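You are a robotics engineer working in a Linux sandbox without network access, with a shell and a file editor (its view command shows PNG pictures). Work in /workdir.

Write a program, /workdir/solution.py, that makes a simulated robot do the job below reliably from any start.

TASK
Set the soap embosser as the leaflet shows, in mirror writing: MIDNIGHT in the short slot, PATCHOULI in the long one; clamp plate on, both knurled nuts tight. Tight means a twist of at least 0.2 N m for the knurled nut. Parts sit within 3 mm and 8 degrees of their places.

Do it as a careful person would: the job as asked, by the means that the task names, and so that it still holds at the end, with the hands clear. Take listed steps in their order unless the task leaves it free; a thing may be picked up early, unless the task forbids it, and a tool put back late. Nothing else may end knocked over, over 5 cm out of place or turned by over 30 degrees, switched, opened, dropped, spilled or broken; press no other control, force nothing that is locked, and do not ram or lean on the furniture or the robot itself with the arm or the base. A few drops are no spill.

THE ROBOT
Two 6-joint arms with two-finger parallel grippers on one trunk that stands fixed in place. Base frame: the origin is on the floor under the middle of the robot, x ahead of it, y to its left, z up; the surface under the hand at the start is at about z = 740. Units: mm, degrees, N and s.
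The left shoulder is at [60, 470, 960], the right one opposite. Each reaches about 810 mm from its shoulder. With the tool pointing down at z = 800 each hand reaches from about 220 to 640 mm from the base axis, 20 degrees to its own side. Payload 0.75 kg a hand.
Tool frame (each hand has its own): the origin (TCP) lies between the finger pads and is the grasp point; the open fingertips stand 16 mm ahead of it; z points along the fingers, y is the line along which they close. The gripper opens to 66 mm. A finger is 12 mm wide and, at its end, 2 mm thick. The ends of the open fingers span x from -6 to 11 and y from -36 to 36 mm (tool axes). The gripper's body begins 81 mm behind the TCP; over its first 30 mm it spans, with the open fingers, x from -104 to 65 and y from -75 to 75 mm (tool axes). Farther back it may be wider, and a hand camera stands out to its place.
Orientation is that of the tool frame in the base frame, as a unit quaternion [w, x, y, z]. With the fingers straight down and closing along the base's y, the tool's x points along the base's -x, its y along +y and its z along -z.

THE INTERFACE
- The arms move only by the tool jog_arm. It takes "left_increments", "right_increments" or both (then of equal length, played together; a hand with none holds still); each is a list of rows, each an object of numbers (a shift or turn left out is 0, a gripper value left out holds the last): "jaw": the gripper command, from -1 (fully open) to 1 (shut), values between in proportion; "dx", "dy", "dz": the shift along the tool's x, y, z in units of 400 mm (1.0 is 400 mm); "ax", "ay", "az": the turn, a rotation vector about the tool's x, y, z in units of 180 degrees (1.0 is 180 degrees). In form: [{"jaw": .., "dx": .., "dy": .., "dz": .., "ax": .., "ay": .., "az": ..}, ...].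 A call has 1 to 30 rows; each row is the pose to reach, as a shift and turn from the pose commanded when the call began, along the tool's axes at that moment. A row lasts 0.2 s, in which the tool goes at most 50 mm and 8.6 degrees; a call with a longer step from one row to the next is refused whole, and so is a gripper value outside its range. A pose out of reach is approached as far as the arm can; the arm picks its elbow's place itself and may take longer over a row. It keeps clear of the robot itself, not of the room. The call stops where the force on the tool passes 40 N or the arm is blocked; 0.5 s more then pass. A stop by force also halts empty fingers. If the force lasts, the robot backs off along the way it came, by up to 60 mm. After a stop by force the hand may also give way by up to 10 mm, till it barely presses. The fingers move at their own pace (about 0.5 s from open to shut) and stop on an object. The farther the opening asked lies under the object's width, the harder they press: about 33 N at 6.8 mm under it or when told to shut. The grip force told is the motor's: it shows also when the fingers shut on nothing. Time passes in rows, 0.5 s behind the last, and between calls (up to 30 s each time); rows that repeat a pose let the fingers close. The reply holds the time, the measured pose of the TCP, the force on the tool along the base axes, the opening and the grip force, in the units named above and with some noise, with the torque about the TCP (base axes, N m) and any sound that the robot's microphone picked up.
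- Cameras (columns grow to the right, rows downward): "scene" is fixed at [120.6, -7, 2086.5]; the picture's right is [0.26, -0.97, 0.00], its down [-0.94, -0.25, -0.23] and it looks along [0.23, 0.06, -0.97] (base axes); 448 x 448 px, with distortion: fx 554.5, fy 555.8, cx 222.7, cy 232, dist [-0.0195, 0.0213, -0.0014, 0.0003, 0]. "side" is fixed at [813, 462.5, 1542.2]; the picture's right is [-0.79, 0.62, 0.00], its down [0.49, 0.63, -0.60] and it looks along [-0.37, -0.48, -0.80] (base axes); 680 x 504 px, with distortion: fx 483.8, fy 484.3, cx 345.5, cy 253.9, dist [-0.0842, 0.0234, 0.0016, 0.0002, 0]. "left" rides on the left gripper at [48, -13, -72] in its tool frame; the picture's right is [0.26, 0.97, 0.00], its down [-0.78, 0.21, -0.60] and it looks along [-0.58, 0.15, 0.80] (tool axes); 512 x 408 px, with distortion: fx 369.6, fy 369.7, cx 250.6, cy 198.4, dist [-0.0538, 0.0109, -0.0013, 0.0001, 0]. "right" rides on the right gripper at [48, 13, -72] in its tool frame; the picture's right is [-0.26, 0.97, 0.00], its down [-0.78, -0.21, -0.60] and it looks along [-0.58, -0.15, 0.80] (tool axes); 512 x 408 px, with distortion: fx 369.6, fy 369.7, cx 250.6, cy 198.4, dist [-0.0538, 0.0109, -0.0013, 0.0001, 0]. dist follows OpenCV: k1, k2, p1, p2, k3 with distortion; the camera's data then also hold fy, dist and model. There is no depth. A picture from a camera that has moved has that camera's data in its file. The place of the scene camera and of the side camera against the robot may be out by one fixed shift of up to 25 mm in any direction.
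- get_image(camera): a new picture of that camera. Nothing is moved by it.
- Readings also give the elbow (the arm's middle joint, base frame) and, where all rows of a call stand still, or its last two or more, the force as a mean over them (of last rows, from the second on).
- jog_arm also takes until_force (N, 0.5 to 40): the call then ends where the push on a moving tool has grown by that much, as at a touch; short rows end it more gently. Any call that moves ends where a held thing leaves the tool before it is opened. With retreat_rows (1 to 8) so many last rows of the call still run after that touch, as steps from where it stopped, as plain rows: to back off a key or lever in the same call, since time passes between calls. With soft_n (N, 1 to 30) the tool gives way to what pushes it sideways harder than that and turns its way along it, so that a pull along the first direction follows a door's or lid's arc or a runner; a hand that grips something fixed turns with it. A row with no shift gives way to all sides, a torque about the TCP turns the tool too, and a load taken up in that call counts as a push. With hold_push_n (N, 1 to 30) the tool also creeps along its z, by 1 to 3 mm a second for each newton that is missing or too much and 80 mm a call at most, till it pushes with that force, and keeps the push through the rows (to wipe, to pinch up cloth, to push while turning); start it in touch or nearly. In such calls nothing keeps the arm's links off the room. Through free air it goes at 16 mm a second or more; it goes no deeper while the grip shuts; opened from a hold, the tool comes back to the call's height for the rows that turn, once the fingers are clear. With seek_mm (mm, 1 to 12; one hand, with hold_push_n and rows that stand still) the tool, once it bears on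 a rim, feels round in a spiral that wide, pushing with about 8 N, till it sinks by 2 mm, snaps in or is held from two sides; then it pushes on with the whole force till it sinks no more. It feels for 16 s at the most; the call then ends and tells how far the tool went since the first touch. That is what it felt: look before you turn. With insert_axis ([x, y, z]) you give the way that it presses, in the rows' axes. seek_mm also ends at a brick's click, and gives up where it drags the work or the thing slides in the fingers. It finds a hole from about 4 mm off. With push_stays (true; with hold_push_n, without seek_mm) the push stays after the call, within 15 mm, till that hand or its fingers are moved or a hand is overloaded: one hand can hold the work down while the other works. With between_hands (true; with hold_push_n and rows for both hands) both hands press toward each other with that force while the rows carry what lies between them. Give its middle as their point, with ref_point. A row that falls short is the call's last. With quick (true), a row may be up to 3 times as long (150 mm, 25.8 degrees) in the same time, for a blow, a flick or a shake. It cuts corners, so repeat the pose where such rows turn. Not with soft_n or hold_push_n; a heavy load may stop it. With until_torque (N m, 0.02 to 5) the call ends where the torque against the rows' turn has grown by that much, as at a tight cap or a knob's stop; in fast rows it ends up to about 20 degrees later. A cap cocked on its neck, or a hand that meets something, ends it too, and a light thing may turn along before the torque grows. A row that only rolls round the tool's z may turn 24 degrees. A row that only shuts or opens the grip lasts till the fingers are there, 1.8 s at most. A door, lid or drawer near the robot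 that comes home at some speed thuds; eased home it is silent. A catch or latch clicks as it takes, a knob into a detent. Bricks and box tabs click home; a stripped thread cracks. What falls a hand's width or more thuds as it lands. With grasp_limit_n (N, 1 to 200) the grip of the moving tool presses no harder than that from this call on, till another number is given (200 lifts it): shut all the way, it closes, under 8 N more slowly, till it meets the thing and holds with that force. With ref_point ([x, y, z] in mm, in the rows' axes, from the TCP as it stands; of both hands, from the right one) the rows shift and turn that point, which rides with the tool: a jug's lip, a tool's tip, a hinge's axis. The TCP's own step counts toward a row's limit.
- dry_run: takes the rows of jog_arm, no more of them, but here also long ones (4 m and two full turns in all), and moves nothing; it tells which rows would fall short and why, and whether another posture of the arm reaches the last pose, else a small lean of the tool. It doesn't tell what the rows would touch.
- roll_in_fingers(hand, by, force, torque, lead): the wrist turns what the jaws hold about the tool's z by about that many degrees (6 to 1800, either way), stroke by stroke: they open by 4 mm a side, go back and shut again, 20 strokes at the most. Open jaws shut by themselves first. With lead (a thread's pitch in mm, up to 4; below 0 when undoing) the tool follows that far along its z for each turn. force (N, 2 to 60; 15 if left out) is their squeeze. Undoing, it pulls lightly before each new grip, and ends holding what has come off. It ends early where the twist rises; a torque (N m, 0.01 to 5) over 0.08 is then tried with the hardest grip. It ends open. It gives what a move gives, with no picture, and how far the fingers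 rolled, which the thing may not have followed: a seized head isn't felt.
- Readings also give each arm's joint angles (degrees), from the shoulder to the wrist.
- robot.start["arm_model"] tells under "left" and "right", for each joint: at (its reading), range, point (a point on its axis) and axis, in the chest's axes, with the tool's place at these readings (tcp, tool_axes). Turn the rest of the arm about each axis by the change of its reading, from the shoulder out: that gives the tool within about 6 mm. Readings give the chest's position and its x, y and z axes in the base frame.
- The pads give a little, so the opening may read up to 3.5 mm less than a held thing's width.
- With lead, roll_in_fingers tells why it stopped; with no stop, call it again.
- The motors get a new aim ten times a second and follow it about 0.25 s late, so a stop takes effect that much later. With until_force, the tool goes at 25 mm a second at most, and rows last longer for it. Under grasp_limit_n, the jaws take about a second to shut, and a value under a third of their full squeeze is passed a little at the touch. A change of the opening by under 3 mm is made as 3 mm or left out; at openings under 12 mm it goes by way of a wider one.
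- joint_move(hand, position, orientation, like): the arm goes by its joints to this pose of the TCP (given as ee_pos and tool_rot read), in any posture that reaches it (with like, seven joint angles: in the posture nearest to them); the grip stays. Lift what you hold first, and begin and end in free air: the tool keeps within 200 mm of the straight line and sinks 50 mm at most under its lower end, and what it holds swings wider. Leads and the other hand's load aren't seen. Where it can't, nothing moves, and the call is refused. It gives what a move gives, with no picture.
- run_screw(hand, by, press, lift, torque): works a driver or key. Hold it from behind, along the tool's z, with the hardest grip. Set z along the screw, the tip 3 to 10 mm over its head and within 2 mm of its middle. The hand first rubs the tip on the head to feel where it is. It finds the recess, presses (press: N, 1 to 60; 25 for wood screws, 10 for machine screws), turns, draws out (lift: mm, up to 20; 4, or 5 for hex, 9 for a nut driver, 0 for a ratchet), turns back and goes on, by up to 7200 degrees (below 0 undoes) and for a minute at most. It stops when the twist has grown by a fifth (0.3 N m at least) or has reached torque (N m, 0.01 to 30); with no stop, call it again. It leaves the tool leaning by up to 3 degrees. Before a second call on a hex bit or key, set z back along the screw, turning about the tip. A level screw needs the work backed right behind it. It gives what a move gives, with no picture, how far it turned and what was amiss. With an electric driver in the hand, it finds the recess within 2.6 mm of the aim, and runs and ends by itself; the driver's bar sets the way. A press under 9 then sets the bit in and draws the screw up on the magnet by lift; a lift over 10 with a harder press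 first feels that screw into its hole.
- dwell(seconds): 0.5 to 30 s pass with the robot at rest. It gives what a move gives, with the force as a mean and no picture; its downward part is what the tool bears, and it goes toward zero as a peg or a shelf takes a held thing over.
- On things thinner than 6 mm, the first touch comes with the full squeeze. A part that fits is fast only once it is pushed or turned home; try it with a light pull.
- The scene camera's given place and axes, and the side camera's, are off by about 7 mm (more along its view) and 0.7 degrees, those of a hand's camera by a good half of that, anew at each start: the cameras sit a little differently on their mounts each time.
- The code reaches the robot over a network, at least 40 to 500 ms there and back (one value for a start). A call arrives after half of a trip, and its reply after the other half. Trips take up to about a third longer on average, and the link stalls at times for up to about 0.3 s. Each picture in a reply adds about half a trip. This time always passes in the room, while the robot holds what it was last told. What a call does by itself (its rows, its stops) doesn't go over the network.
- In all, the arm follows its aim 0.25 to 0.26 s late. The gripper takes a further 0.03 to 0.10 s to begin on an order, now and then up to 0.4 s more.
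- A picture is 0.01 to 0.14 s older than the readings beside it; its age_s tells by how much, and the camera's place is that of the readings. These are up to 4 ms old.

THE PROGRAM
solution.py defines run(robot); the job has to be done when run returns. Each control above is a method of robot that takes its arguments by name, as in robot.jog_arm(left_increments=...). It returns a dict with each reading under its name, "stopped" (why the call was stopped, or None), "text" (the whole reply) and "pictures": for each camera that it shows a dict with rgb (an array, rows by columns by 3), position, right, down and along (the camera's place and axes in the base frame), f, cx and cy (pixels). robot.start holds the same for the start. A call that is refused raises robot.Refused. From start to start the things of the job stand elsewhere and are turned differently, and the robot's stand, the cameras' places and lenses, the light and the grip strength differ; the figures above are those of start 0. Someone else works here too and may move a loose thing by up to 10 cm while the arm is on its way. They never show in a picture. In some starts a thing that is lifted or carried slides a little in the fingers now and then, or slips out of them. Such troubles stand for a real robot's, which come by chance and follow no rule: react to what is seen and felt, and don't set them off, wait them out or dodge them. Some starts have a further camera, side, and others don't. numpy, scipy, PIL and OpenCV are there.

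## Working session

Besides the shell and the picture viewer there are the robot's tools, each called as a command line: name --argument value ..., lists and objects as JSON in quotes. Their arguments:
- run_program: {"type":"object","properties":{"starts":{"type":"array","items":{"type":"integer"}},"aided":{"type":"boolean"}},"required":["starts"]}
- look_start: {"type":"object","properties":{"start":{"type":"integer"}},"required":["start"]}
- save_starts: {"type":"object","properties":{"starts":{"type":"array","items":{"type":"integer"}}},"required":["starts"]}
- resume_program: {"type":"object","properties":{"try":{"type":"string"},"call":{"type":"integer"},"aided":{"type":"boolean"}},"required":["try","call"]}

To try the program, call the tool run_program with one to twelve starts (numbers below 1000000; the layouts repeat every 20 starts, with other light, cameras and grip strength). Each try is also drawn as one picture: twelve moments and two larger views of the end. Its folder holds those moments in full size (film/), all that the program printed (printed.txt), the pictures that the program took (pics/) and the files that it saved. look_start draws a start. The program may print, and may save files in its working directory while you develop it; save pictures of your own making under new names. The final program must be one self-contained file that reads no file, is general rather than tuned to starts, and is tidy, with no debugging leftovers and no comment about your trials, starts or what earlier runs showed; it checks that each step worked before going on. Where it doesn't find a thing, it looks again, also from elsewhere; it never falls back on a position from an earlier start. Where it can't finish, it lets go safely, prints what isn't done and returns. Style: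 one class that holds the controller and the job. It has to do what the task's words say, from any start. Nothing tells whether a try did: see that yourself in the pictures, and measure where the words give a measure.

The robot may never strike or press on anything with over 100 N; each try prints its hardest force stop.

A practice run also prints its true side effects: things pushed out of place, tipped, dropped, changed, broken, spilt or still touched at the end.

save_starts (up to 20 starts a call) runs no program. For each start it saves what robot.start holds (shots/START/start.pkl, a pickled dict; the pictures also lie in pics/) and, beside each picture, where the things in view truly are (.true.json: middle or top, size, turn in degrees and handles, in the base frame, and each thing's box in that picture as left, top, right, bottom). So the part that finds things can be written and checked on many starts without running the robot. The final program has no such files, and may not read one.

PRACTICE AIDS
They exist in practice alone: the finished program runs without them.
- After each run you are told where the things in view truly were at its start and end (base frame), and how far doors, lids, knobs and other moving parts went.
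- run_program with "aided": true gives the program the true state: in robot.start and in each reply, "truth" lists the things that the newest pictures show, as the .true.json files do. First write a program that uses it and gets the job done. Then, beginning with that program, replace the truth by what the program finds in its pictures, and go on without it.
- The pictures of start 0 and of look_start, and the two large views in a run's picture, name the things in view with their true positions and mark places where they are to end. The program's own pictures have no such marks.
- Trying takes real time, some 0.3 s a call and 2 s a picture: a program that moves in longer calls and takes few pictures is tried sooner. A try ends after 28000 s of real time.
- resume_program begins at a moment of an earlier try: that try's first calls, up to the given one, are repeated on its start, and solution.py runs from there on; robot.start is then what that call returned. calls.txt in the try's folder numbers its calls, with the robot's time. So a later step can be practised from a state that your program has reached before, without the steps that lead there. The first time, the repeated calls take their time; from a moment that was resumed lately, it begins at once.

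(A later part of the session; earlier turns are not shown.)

run_program --starts '[400,401,402,403,404,405,406,407,408,409]'

```text
start 400: the program ran to its end; ended at 2204 s after 1001 calls; force stops 0; side effects: none; picture: runs/035_start400/film.png
truly, at the start (base frame, mm): clamp plate middle [342.0, 56.0, 762.0], turned -90.0 degrees; letter m block middle [507.0, -141.0, 762.0], turned 26.0 degrees; letter i block middle [541.0, 303.0, 754.0], turned -77.0 degrees; letter d block middle [270.0, 303.0, 754.0], turned 142.0 degrees; letter n block middle [425.0, -196.0, 762.0], turned 125.0 degrees; letter i block middle [247.0, -46.0, 747.0], turned -50.0 degrees; letter g block middle [494.0, 295.0, 762.0], turned 34.0 degrees; letter h block middle [563.0, 15.0, 748.0], turned -94.0 degrees; letter t block middle [306.0, -90.0, 762.0], turned 90.0 degrees; letter p block middle [266.0, -139.0, 754.0], turned -13.0 degrees; letter a block middle [257.0, 229.0, 747.0], turned 11.0 degrees; letter t block middle [347.0, -186.0, 762.0], turned -123.0 degrees; letter c block middle [520.0, 221.0, 762.0], turned 178.0 degrees; letter h block middle [273.0, 109.0, 754.0], turned 174.0 degrees; letter o block middle [523.0, 68.0, 762.0], turned -72.0 degrees; letter u block middle [268.0, 25.0, 754.0], turned -18.0 degrees
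truly, at the end (base frame, mm): clamp plate middle [342.0, 56.0, 762.0], turned -90.0 degrees; letter m block middle [468.0, 2.0, 770.0], turned -90.0 degrees; letter i block middle [469.0, 16.0, 770.0], turned -90.0 degrees; letter d block middle [469.0, 30.0, 770.0], turned -90.0 degrees; letter n block middle [469.0, 44.0, 770.0], turned 89.0 degrees; letter i block middle [365.0, -103.0, 762.0], turned 121.0 degrees; letter g block middle [469.0, 72.0, 770.0], turned -90.0 degrees; letter h block middle [397.0, 40.0, 762.0], turned 1.0 degrees; letter t block middle [306.0, -90.0, 762.0], turned 90.0 degrees; letter p block middle [436.0, -4.0, 770.0], turned -90.0 degrees; letter a block middle [438.0, 29.0, 763.0], turned 0.0 degrees; letter t block middle [469.0, 101.0, 770.0], turned -90.0 degrees; letter c block middle [520.0, 221.0, 762.0], turned 178.0 degrees; letter h block middle [469.0, 86.0, 770.0], turned -91.0 degrees; letter o block middle [523.0, 68.0, 762.0], turned -72.0 degrees; letter u block middle [268.0, 25.0, 754.0], turned -18.0 degrees
Trouble with letter 2 of PATCHOULI: the fingers did not close on it.
Trouble with letter 2 of PATCHOULI: no block with that letter was found.
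Trouble with letter 2 of PATCHOULI: no block with that letter was found.
Trouble with letter 2 of PATCHOULI: no block with that letter was found.
Trouble with letter 2 of PATCHOULI: no block with that letter was found.
Trouble with letter 2 of PATCHOULI: no block with that letter was found.
Trouble with letter 2 of PATCHOULI: no block with that letter was found.
Trouble with letter 2 of PATCHOULI: no block with that letter was found.
Not done: PATCHOULI from its letter 2 on, the clamp plate, the left nut, the right nut, tightening the nuts.

start 401: the program ran to its end; ended at 2198 s after 1321 calls; force stops 0; side effects: none; picture: runs/035_start401/film.png
truly, at the start (base frame, mm): clamp plate middle [392.0, 106.0, 762.0], turned -90.0 degrees; letter m block middle [370.0, -79.0, 762.0], turned 105.0 degrees; letter i block middle [315.0, 70.0, 747.0], turned -85.0 degrees; letter d block middle [448.0, 173.0, 762.0], turned -4.0 degrees; letter n block middle [528.0, -39.0, 762.0], turned 30.0 degrees; letter i block middle [393.0, 305.0, 762.0], turned 145.0 degrees; letter g block middle [432.0, 274.0, 762.0], turned -67.0 degrees; letter h block middle [567.0, -5.0, 762.0], turned -109.0 degrees; letter t block middle [382.0, -45.0, 762.0], turned -180.0 degrees; letter p block middle [558.0, 95.0, 762.0], turned -90.0 degrees; letter a block middle [475.0, 259.0, 762.0], turned 153.0 degrees; letter t block middle [402.0, -194.0, 754.0], turned 20.0 degrees; letter c block middle [346.0, 354.0, 762.0], turned -145.0 degrees; letter h block middle [592.0, 220.0, 754.0], turned -39.0 degrees; letter o block middle [337.0, -11.0, 762.0], turned -139.0 degrees; letter u block middle [337.0, -151.0, 762.0], turned -116.0 degrees
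truly, at the end (base frame, mm): clamp plate middle [502.0, 104.0, 764.0], turned -88.0 degrees; letter m block middle [520.0, 56.0, 770.0], turned -89.0 degrees; letter i block middle [484.0, 160.0, 770.0], turned -88.0 degrees; letter d block middle [519.0, 84.0, 770.0], turned -88.0 degrees; letter n block middle [519.0, 97.0, 770.0], turned 92.0 degrees; letter i block middle [520.0, 70.0, 770.0], turned 92.0 degrees; letter g block middle [518.0, 125.0, 770.0], turned -88.0 degrees; letter h block middle [518.0, 139.0, 770.0], turned -88.0 degrees; letter t block middle [517.0, 153.0, 770.0], turned -88.0 degrees; letter p block middle [488.0, 49.0, 770.0], turned -88.0 degrees; letter a block middle [488.0, 62.0, 770.0], turned -88.0 degrees; letter t block middle [487.0, 76.0, 770.0], turned -88.0 degrees; letter c block middle [487.0, 90.0, 770.0], turned -88.0 degrees; letter h block middle [487.0, 104.0, 770.0], turned -88.0 degrees; letter o block middle [486.0, 118.0, 770.0], turned -88.0 degrees; letter u block middle [485.0, 132.0, 770.0], turned -88.0 degrees
The embosser is set, the left nut with 0.36 N m and the right nut with 0.31 N m.

start 402: the program ran to its end; ended at 2161 s after 1293 calls; force stops 0; side effects: none; picture: runs/035_start402/film.png
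truly, at the start (base frame, mm): clamp plate middle [342.0, 156.0, 762.0], turned -90.0 degrees; letter m block middle [554.0, 130.0, 747.0], turned -61.0 degrees; letter i block middle [299.0, 319.0, 762.0], turned -7.0 degrees; letter d block middle [519.0, 339.0, 762.0], turned 125.0 degrees; letter n block middle [451.0, -87.0, 762.0], turned -85.0 degrees; letter i block middle [431.0, 308.0, 762.0], turned -66.0 degrees; letter g block middle [267.0, 207.0, 754.0], turned 146.0 degrees; letter h block middle [336.0, 427.0, 762.0], turned 128.0 degrees; letter t block middle [329.0, 3.0, 762.0], turned -102.0 degrees; letter p block middle [325.0, -106.0, 762.0], turned -80.0 degrees; letter a block middle [544.0, 168.0, 747.0], turned -163.0 degrees; letter t block middle [509.0, 40.0, 762.0], turned -107.0 degrees; letter c block middle [548.0, 192.0, 747.0], turned -40.0 degrees; letter h block middle [346.0, 328.0, 762.0], turned 38.0 degrees; letter o block middle [542.0, -13.0, 754.0], turned 114.0 degrees; letter u block middle [266.0, 41.0, 754.0], turned 48.0 degrees
truly, at the end (base frame, mm): clamp plate middle [454.0, 156.0, 764.0], turned -91.0 degrees; letter m block middle [469.0, 106.0, 770.0], turned -91.0 degrees; letter i block middle [470.0, 120.0, 770.0], turned -91.0 degrees; letter d block middle [470.0, 135.0, 770.0], turned -90.0 degrees; letter n block middle [470.0, 149.0, 770.0], turned -91.0 degrees; letter i block middle [438.0, 212.0, 770.0], turned -90.0 degrees; letter g block middle [470.0, 177.0, 770.0], turned -91.0 degrees; letter h block middle [438.0, 157.0, 770.0], turned -91.0 degrees; letter t block middle [438.0, 129.0, 770.0], turned -90.0 degrees; letter p block middle [438.0, 101.0, 770.0], turned -90.0 degrees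; letter a block middle [438.0, 115.0, 770.0], turned -90.0 degrees; letter t block middle [470.0, 205.0, 770.0], turned -91.0 degrees; letter c block middle [438.0, 143.0, 770.0], turned -90.0 degrees; letter h block middle [470.0, 191.0, 770.0], turned -91.0 degrees; letter o block middle [438.0, 170.0, 770.0], turned 89.0 degrees; letter u block middle [438.0, 184.0, 770.0], turned -91.0 degrees
The embosser is set, the left nut with 0.29 N m and the right nut with 0.32 N m.

start 403: the program ran to its end; ended at 2553 s after 1420 calls; force stops 0; side effects: none; picture: runs/035_start403/film.png
truly, at the start (base frame, mm): clamp plate middle [392.0, 106.0, 762.0], turned -90.0 degrees; letter m block middle [363.0, -112.0, 762.0], turned -148.0 degrees; letter i block middle [318.0, 41.0, 754.0], turned 67.0 degrees; letter d block middle [537.0, 304.0, 762.0], turned -27.0 degrees; letter n block middle [394.0, -167.0, 762.0], turned -179.0 degrees; letter i block middle [302.0, 368.0, 747.0], turned 81.0 degrees; letter g block middle [363.0, 363.0, 762.0], turned -173.0 degrees; letter h block middle [570.0, 80.0, 762.0], turned -165.0 degrees; letter t block middle [488.0, -151.0, 762.0], turned -122.0 degrees; letter p block middle [508.0, -70.0, 762.0], turned -107.0 degrees; letter a block middle [533.0, 341.0, 762.0], turned 26.0 degrees; letter t block middle [534.0, -108.0, 762.0], turned 3.0 degrees; letter c block middle [605.0, 180.0, 748.0], turned 169.0 degrees; letter h block middle [299.0, 224.0, 747.0], turned 11.0 degrees; letter o block middle [445.0, 76.0, 762.0], turned -167.0 degrees; letter u block middle [606.0, -75.0, 747.0], turned 43.0 degrees
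truly, at the end (base frame, mm): clamp plate middle [501.0, 105.0, 764.0], turned -89.0 degrees; letter m block middle [518.0, 57.0, 770.0], turned -90.0 degrees; letter i block middle [518.0, 70.0, 770.0], turned 91.0 degrees; letter d block middle [518.0, 84.0, 770.0], turned -89.0 degrees; letter n block middle [518.0, 98.0, 770.0], turned 91.0 degrees; letter i block middle [485.0, 161.0, 770.0], turned 91.0 degrees; letter g block middle [517.0, 126.0, 770.0], turned -89.0 degrees; letter h block middle [518.0, 140.0, 770.0], turned 91.0 degrees; letter t block middle [517.0, 154.0, 770.0], turned -89.0 degrees; letter p block middle [486.0, 50.0, 770.0], turned -89.0 degrees; letter a block middle [486.0, 63.0, 770.0], turned -89.0 degrees; letter t block middle [486.0, 77.0, 770.0], turned -89.0 degrees; letter c block middle [486.0, 91.0, 770.0], turned -89.0 degrees; letter h block middle [486.0, 105.0, 770.0], turned -90.0 degrees; letter o block middle [486.0, 119.0, 770.0], turned 90.0 degrees; letter u block middle [485.0, 133.0, 770.0], turned -89.0 degrees
The embosser is set, the left nut with 0.36 N m and the right nut with 0.42 N m.

start 404: the program ran to its end; ended at 2545 s after 1473 calls; force stops 0; side effects: none; picture: runs/035_start404/film.png
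truly, at the start (base frame, mm): clamp plate middle [342.0, -44.0, 762.0], turned -90.0 degrees; letter m block middle [465.0, -194.0, 762.0], turned 94.0 degrees; letter i block middle [550.0, 147.0, 747.0], turned 18.0 degrees; letter d block middle [264.0, 114.0, 754.0], turned -180.0 degrees; letter n block middle [543.0, -69.0, 754.0], turned 15.0 degrees; letter i block middle [518.0, 58.0, 762.0], turned -138.0 degrees; letter g block middle [456.0, 101.0, 762.0], turned -104.0 degrees; letter h block middle [245.0, -23.0, 747.0], turned 156.0 degrees; letter t block middle [339.0, -303.0, 762.0], turned 78.0 degrees; letter p block middle [478.0, -346.0, 747.0], turned -122.0 degrees; letter a block middle [562.0, 195.0, 748.0], turned 103.0 degrees; letter t block middle [489.0, -229.0, 762.0], turned 4.0 degrees; letter c block middle [285.0, 38.0, 762.0], turned -105.0 degrees; letter h block middle [444.0, 235.0, 762.0], turned -84.0 degrees; letter o block middle [266.0, -189.0, 754.0], turned -99.0 degrees; letter u block middle [559.0, -317.0, 748.0], turned -99.0 degrees
truly, at the end (base frame, mm): clamp plate middle [452.0, -44.0, 764.0], turned -89.0 degrees; letter m block middle [468.0, -92.0, 770.0], turned -90.0 degrees; letter i block middle [436.0, 12.0, 770.0], turned 90.0 degrees; letter d block middle [468.0, -64.0, 770.0], turned -90.0 degrees; letter n block middle [468.0, -50.0, 770.0], turned -90.0 degrees; letter i block middle [468.0, -36.0, 770.0], turned -90.0 degrees; letter g block middle [468.0, -23.0, 770.0], turned -90.0 degrees; letter h block middle [436.0, -43.0, 770.0], turned 90.0 degrees; letter t block middle [436.0, -71.0, 770.0], turned -90.0 degrees; letter p block middle [436.0, -99.0, 770.0], turned -90.0 degrees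; letter a block middle [436.0, -85.0, 770.0], turned -90.0 degrees; letter t block middle [468.0, 5.0, 770.0], turned -90.0 degrees; letter c block middle [436.0, -57.0, 770.0], turned -90.0 degrees; letter h block middle [468.0, -9.0, 770.0], turned -90.0 degrees; letter o block middle [436.0, -29.0, 770.0], turned 90.0 degrees; letter u block middle [436.0, -16.0, 770.0], turned -90.0 degrees
The embosser is set, the left nut with 0.23 N m and the right nut with 0.29 N m.

start 405: the program ran to its end; ended at 2293 s after 1292 calls; force stops 0; side effects: none; picture: runs/035_start405/film.png
truly, at the start (base frame, mm): clamp plate middle [342.0, 6.0, 762.0], turned -90.0 degrees; letter m block middle [452.0, -168.0, 762.0], turned -71.0 degrees; letter i block middle [519.0, -16.0, 762.0], turned 98.0 degrees; letter d block middle [567.0, -115.0, 748.0], turned -100.0 degrees; letter n block middle [364.0, -306.0, 747.0], turned -102.0 degrees; letter i block middle [269.0, 225.0, 754.0], turned -165.0 degrees; letter g block middle [265.0, 89.0, 754.0], turned -25.0 degrees; letter h block middle [326.0, 245.0, 762.0], turned 136.0 degrees; letter t block middle [295.0, 148.0, 762.0], turned -113.0 degrees; letter p block middle [519.0, 17.0, 762.0], turned 62.0 degrees; letter a block middle [558.0, 169.0, 747.0], turned 132.0 degrees; letter t block middle [497.0, -286.0, 754.0], turned -113.0 degrees; letter c block middle [516.0, 89.0, 762.0], turned -115.0 degrees; letter h block middle [360.0, 158.0, 762.0], turned -22.0 degrees; letter o block middle [500.0, -187.0, 762.0], turned -175.0 degrees; letter u block middle [303.0, -155.0, 762.0], turned 166.0 degrees
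truly, at the end (base frame, mm): clamp plate middle [453.0, 4.0, 764.0], turned -91.0 degrees; letter m block middle [468.0, -44.0, 770.0], turned -91.0 degrees; letter i block middle [469.0, -30.0, 770.0], turned 89.0 degrees; letter d block middle [469.0, -16.0, 770.0], turned -91.0 degrees; letter n block middle [469.0, -2.0, 770.0], turned -91.0 degrees; letter i block middle [470.0, 12.0, 770.0], turned -91.0 degrees; letter g block middle [470.0, 25.0, 770.0], turned -91.0 degrees; letter h block middle [437.0, 6.0, 770.0], turned 89.0 degrees; letter t block middle [470.0, 53.0, 770.0], turned -91.0 degrees; letter p block middle [436.0, -49.0, 770.0], turned -91.0 degrees; letter a block middle [437.0, -36.0, 770.0], turned -91.0 degrees; letter t block middle [437.0, -22.0, 770.0], turned -91.0 degrees; letter c block middle [437.0, -8.0, 770.0], turned -91.0 degrees; letter h block middle [470.0, 39.0, 770.0], turned -91.0 degrees; letter o block middle [438.0, 20.0, 770.0], turned -91.0 degrees; letter u block middle [438.0, 33.0, 770.0], turned -91.0 degrees
The embosser is set, the left nut with 0.36 N m and the right nut with 0.36 N m.

start 406: the program ran to its end; ended at 2059 s after 1260 calls; force stops 0; side effects: none; picture: runs/035_start406/film.png
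truly, at the start (base frame, mm): clamp plate middle [342.0, 106.0, 762.0], turned -90.0 degrees; letter m block middle [245.0, -104.0, 747.0], turned 142.0 degrees; letter i block middle [250.0, 340.0, 748.0], turned 107.0 degrees; letter d block middle [516.0, 278.0, 762.0], turned 115.0 degrees; letter n block middle [285.0, 72.0, 762.0], turned -143.0 degrees; letter i block middle [394.0, 282.0, 762.0], turned -37.0 degrees; letter g block middle [387.0, 341.0, 762.0], turned -67.0 degrees; letter h block middle [341.0, 379.0, 762.0], turned -123.0 degrees; letter t block middle [346.0, 273.0, 762.0], turned 91.0 degrees; letter p block middle [512.0, 139.0, 762.0], turned 123.0 degrees; letter a block middle [536.0, 390.0, 754.0], turned 85.0 degrees; letter t block middle [379.0, -206.0, 747.0], turned 137.0 degrees; letter c block middle [432.0, 285.0, 762.0], turned 126.0 degrees; letter h block middle [538.0, 356.0, 754.0], turned -174.0 degrees; letter o block middle [264.0, -148.0, 754.0], turned 159.0 degrees; letter u block middle [420.0, -154.0, 762.0], turned -38.0 degrees
truly, at the end (base frame, mm): clamp plate middle [452.0, 106.0, 764.0], turned -90.0 degrees; letter m block middle [467.0, 56.0, 770.0], turned -91.0 degrees; letter i block middle [436.0, 161.0, 770.0], turned -90.0 degrees; letter d block middle [468.0, 84.0, 770.0], turned -91.0 degrees; letter n block middle [468.0, 98.0, 770.0], turned -91.0 degrees; letter i block middle [468.0, 112.0, 770.0], turned -91.0 degrees; letter g block middle [468.0, 126.0, 770.0], turned -91.0 degrees; letter h block middle [468.0, 140.0, 770.0], turned 90.0 degrees; letter t block middle [468.0, 154.0, 770.0], turned -90.0 degrees; letter p block middle [435.0, 49.0, 770.0], turned -91.0 degrees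; letter a block middle [435.0, 64.0, 770.0], turned -91.0 degrees; letter t block middle [436.0, 77.0, 770.0], turned -91.0 degrees; letter c block middle [436.0, 91.0, 770.0], turned -90.0 degrees; letter h block middle [436.0, 105.0, 770.0], turned 90.0 degrees; letter o block middle [436.0, 119.0, 770.0], turned 90.0 degrees; letter u block middle [436.0, 133.0, 770.0], turned -90.0 degrees
The embosser is set, the left nut with 0.29 N m and the right nut with 0.27 N m.

start 407: the program ran to its end; ended at 2411 s after 1384 calls; force stops 0; side effects: none; picture: runs/035_start407/film.png
truly, at the start (base frame, mm): clamp plate middle [342.0, 6.0, 762.0], turned -90.0 degrees; letter m block middle [512.0, -64.0, 762.0], turned -180.0 degrees; letter i block middle [519.0, 121.0, 762.0], turned -44.0 degrees; letter d block middle [268.0, 122.0, 754.0], turned -135.0 degrees; letter n block middle [264.0, 26.0, 748.0], turned 94.0 degrees; letter i block middle [393.0, 236.0, 762.0], turned -139.0 degrees; letter g block middle [512.0, 45.0, 762.0], turned 109.0 degrees; letter h block middle [540.0, -175.0, 754.0], turned -82.0 degrees; letter t block middle [322.0, -221.0, 762.0], turned 31.0 degrees; letter p block middle [541.0, -112.0, 754.0], turned -116.0 degrees; letter a block middle [558.0, 274.0, 747.0], turned 57.0 degrees; letter t block middle [387.0, -229.0, 762.0], turned -14.0 degrees; letter c block middle [385.0, 161.0, 762.0], turned 26.0 degrees; letter h block middle [477.0, 242.0, 762.0], turned 28.0 degrees; letter o block middle [260.0, -31.0, 747.0], turned -131.0 degrees; letter u block middle [435.0, -189.0, 762.0], turned 92.0 degrees
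truly, at the end (base frame, mm): clamp plate middle [453.0, 6.0, 764.0], turned -91.0 degrees; letter m block middle [468.0, -44.0, 770.0], turned -90.0 degrees; letter i block middle [468.0, 12.0, 770.0], turned -90.0 degrees; letter d block middle [469.0, -17.0, 770.0], turned -90.0 degrees; letter n block middle [468.0, -2.0, 770.0], turned 89.0 degrees; letter i block middle [437.0, 61.0, 770.0], turned 90.0 degrees; letter g block middle [469.0, 25.0, 770.0], turned -90.0 degrees; letter h block middle [469.0, 39.0, 770.0], turned -90.0 degrees; letter t block middle [469.0, 53.0, 770.0], turned -90.0 degrees; letter p block middle [436.0, -51.0, 770.0], turned -91.0 degrees; letter a block middle [437.0, -37.0, 770.0], turned -90.0 degrees; letter t block middle [437.0, -23.0, 770.0], turned -91.0 degrees; letter c block middle [437.0, -9.0, 770.0], turned -90.0 degrees; letter h block middle [437.0, 5.0, 770.0], turned 90.0 degrees; letter o block middle [436.0, 19.0, 770.0], turned -90.0 degrees; letter u block middle [436.0, 33.0, 770.0], turned -90.0 degrees
Trouble with putting on the left nut: it is not where it should be.
The embosser is set, the left nut with 0.37 N m and the right nut with 0.36 N m.

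start 408: the program ran to its end; ended at 3133 s after 1453 calls; force stops 0; side effects: none; picture: runs/035_start408/film.png
truly, at the start (base frame, mm): clamp plate middle [342.0, 56.0, 762.0], turned -90.0 degrees; letter m block middle [432.0, -242.0, 747.0], turned 114.0 degrees; letter i block middle [256.0, 301.0, 747.0], turned -105.0 degrees; letter d block middle [265.0, 167.0, 754.0], turned 94.0 degrees; letter n block middle [328.0, -200.0, 762.0], turned -5.0 degrees; letter i block middle [268.0, 242.0, 754.0], turned -24.0 degrees; letter g block middle [547.0, 119.0, 749.0], turned -98.0 degrees; letter h block middle [507.0, -68.0, 762.0], turned 174.0 degrees; letter t block middle [266.0, -178.0, 754.0], turned 34.0 degrees; letter p block middle [324.0, -102.0, 762.0], turned 153.0 degrees; letter a block middle [553.0, 163.0, 749.0], turned -6.0 degrees; letter t block middle [257.0, 98.0, 747.0], turned -33.0 degrees; letter c block middle [368.0, 231.0, 762.0], turned 100.0 degrees; letter h block middle [476.0, 248.0, 762.0], turned -177.0 degrees; letter o block middle [255.0, -39.0, 747.0], turned -146.0 degrees; letter u block middle [388.0, -254.0, 747.0], turned -34.0 degrees
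truly, at the end (base frame, mm): clamp plate middle [451.0, 60.0, 764.0], turned -91.0 degrees; letter m block middle [466.0, 10.0, 770.0], turned -91.0 degrees; letter i block middle [466.0, 23.0, 770.0], turned 89.0 degrees; letter d block middle [466.0, 37.0, 770.0], turned -91.0 degrees; letter n block middle [466.0, 51.0, 770.0], turned 89.0 degrees; letter i block middle [466.0, 65.0, 770.0], turned 89.0 degrees; letter g block middle [467.0, 79.0, 770.0], turned -91.0 degrees; letter h block middle [467.0, 92.0, 770.0], turned -91.0 degrees; letter t block middle [467.0, 106.0, 770.0], turned -91.0 degrees; letter p block middle [434.0, 3.0, 770.0], turned -91.0 degrees; letter a block middle [434.0, 17.0, 770.0], turned -91.0 degrees; letter t block middle [434.0, 31.0, 770.0], turned -91.0 degrees; letter c block middle [434.0, 44.0, 770.0], turned -91.0 degrees; letter h block middle [434.0, 58.0, 770.0], turned 89.0 degrees; letter o block middle [435.0, 72.0, 770.0], turned -91.0 degrees; letter u block middle [435.0, 86.0, 770.0], turned -91.0 degrees
Trouble with letter 8 of MIDNIGHT: the fingers did not close on it.
The embosser is set, the left nut with 0.38 N m and the right nut with 0.37 N m.

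start 409: the program ran to its end; ended at 142 s after 58 calls; force stops 0; side effects: none; picture: runs/035_start409/film.png
truly, at the start (base frame, mm): clamp plate middle [442.0, 56.0, 762.0], turned -90.0 degrees; letter m block middle [616.0, -28.0, 762.0], turned 50.0 degrees; letter i block middle [396.0, 202.0, 762.0], turned 126.0 degrees; letter d block middle [552.0, 209.0, 762.0], turned 172.0 degrees; letter n block middle [413.0, -183.0, 762.0], turned 25.0 degrees; letter i block middle [365.0, -70.0, 747.0], turned -177.0 degrees; letter g block middle [581.0, 311.0, 762.0], turned 55.0 degrees; letter h block middle [656.0, 266.0, 748.0], turned 104.0 degrees; letter t block middle [443.0, 223.0, 762.0], turned -149.0 degrees; letter p block middle [504.0, -207.0, 762.0], turned -145.0 degrees; letter a block middle [421.0, 300.0, 762.0], turned 43.0 degrees; letter t block middle [364.0, -160.0, 754.0], turned 71.0 degrees; letter c block middle [398.0, 249.0, 762.0], turned 126.0 degrees; letter h block middle [493.0, 261.0, 762.0], turned 12.0 degrees; letter o block middle [638.0, 103.0, 754.0], turned -176.0 degrees; letter u block middle [452.0, -233.0, 754.0], turned 0.0 degrees
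truly, at the end (base frame, mm): clamp plate middle [442.0, 56.0, 762.0], turned -90.0 degrees; letter m block middle [616.0, -28.0, 762.0], turned 50.0 degrees; letter i block middle [396.0, 202.0, 762.0], turned 126.0 degrees; letter d block middle [552.0, 209.0, 762.0], turned 172.0 degrees; letter n block middle [413.0, -183.0, 762.0], turned 25.0 degrees; letter i block middle [365.0, -70.0, 747.0], turned -177.0 degrees; letter g block middle [581.0, 311.0, 762.0], turned 55.0 degrees; letter h block middle [656.0, 266.0, 748.0], turned 104.0 degrees; letter t block middle [443.0, 223.0, 762.0], turned -149.0 degrees; letter p block middle [504.0, -207.0, 762.0], turned -145.0 degrees; letter a block middle [421.0, 300.0, 762.0], turned 43.0 degrees; letter t block middle [364.0, -160.0, 754.0], turned 71.0 degrees; letter c block middle [398.0, 249.0, 762.0], turned 126.0 degrees; letter h block middle [493.0, 261.0, 762.0], turned 12.0 degrees; letter o block middle [638.0, 103.0, 754.0], turned -176.0 degrees; letter u block middle [452.0, -233.0, 754.0], turned 0.0 degrees
Trouble with finding the parts: the frame and the plate were not seen.
Trouble with finding the parts: the frame and the plate were not seen.
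Trouble with finding the parts: the frame and the plate were not seen.
Trouble with finding the parts: the frame and the plate were not seen.
Trouble with finding the parts: the frame and the plate were not seen.
Trouble with finding the parts: the frame and the plate were not seen.
Trouble with finding the parts: the frame and the plate were not seen.
Trouble with finding the parts: the frame and the plate were not seen.
Not done: MIDNIGHT from its letter 1 on, PATCHOULI from its letter 1 on, the clamp plate, the left nut, the right nut, tightening the nuts.
```

```bash
cd /workdir; ls; ls runs | tail -20; wc -l dev/emb.py; ls runs/035_start409 runs/035_start409/pics | head -60
```

```text
dev
e.py
o1.txt
o2.txt
pics
runs
shots
solution.py
start0
t.py
v
031_start317
031_start318
031_start319
032_start302
032_start318
033_start302
033_start329
033_start338
033_start341
034_start338
035_start400
035_start401
035_start402
035_start403
035_start404
035_start405
035_start406
035_start407
035_start408
035_start409
2142 dev/emb.py
runs/035_start409:
calls.txt
film
film.png
pics
printed.txt
solution.py

runs/035_start409/pics:
000_left.json
000_left.png
000_right.json
000_right.png
000_scene.json
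000_scene.png
000_side.json
000_side.png
006_scene.json
006_scene.png
015_scene.json
015_scene.png
024_scene.json
024_scene.png
033_scene.json
033_scene.png
042_scene.json
042_scene.png
051_scene.json
051_scene.png
060_scene.json
060_scene.png
069_scene.json
069_scene.png
```

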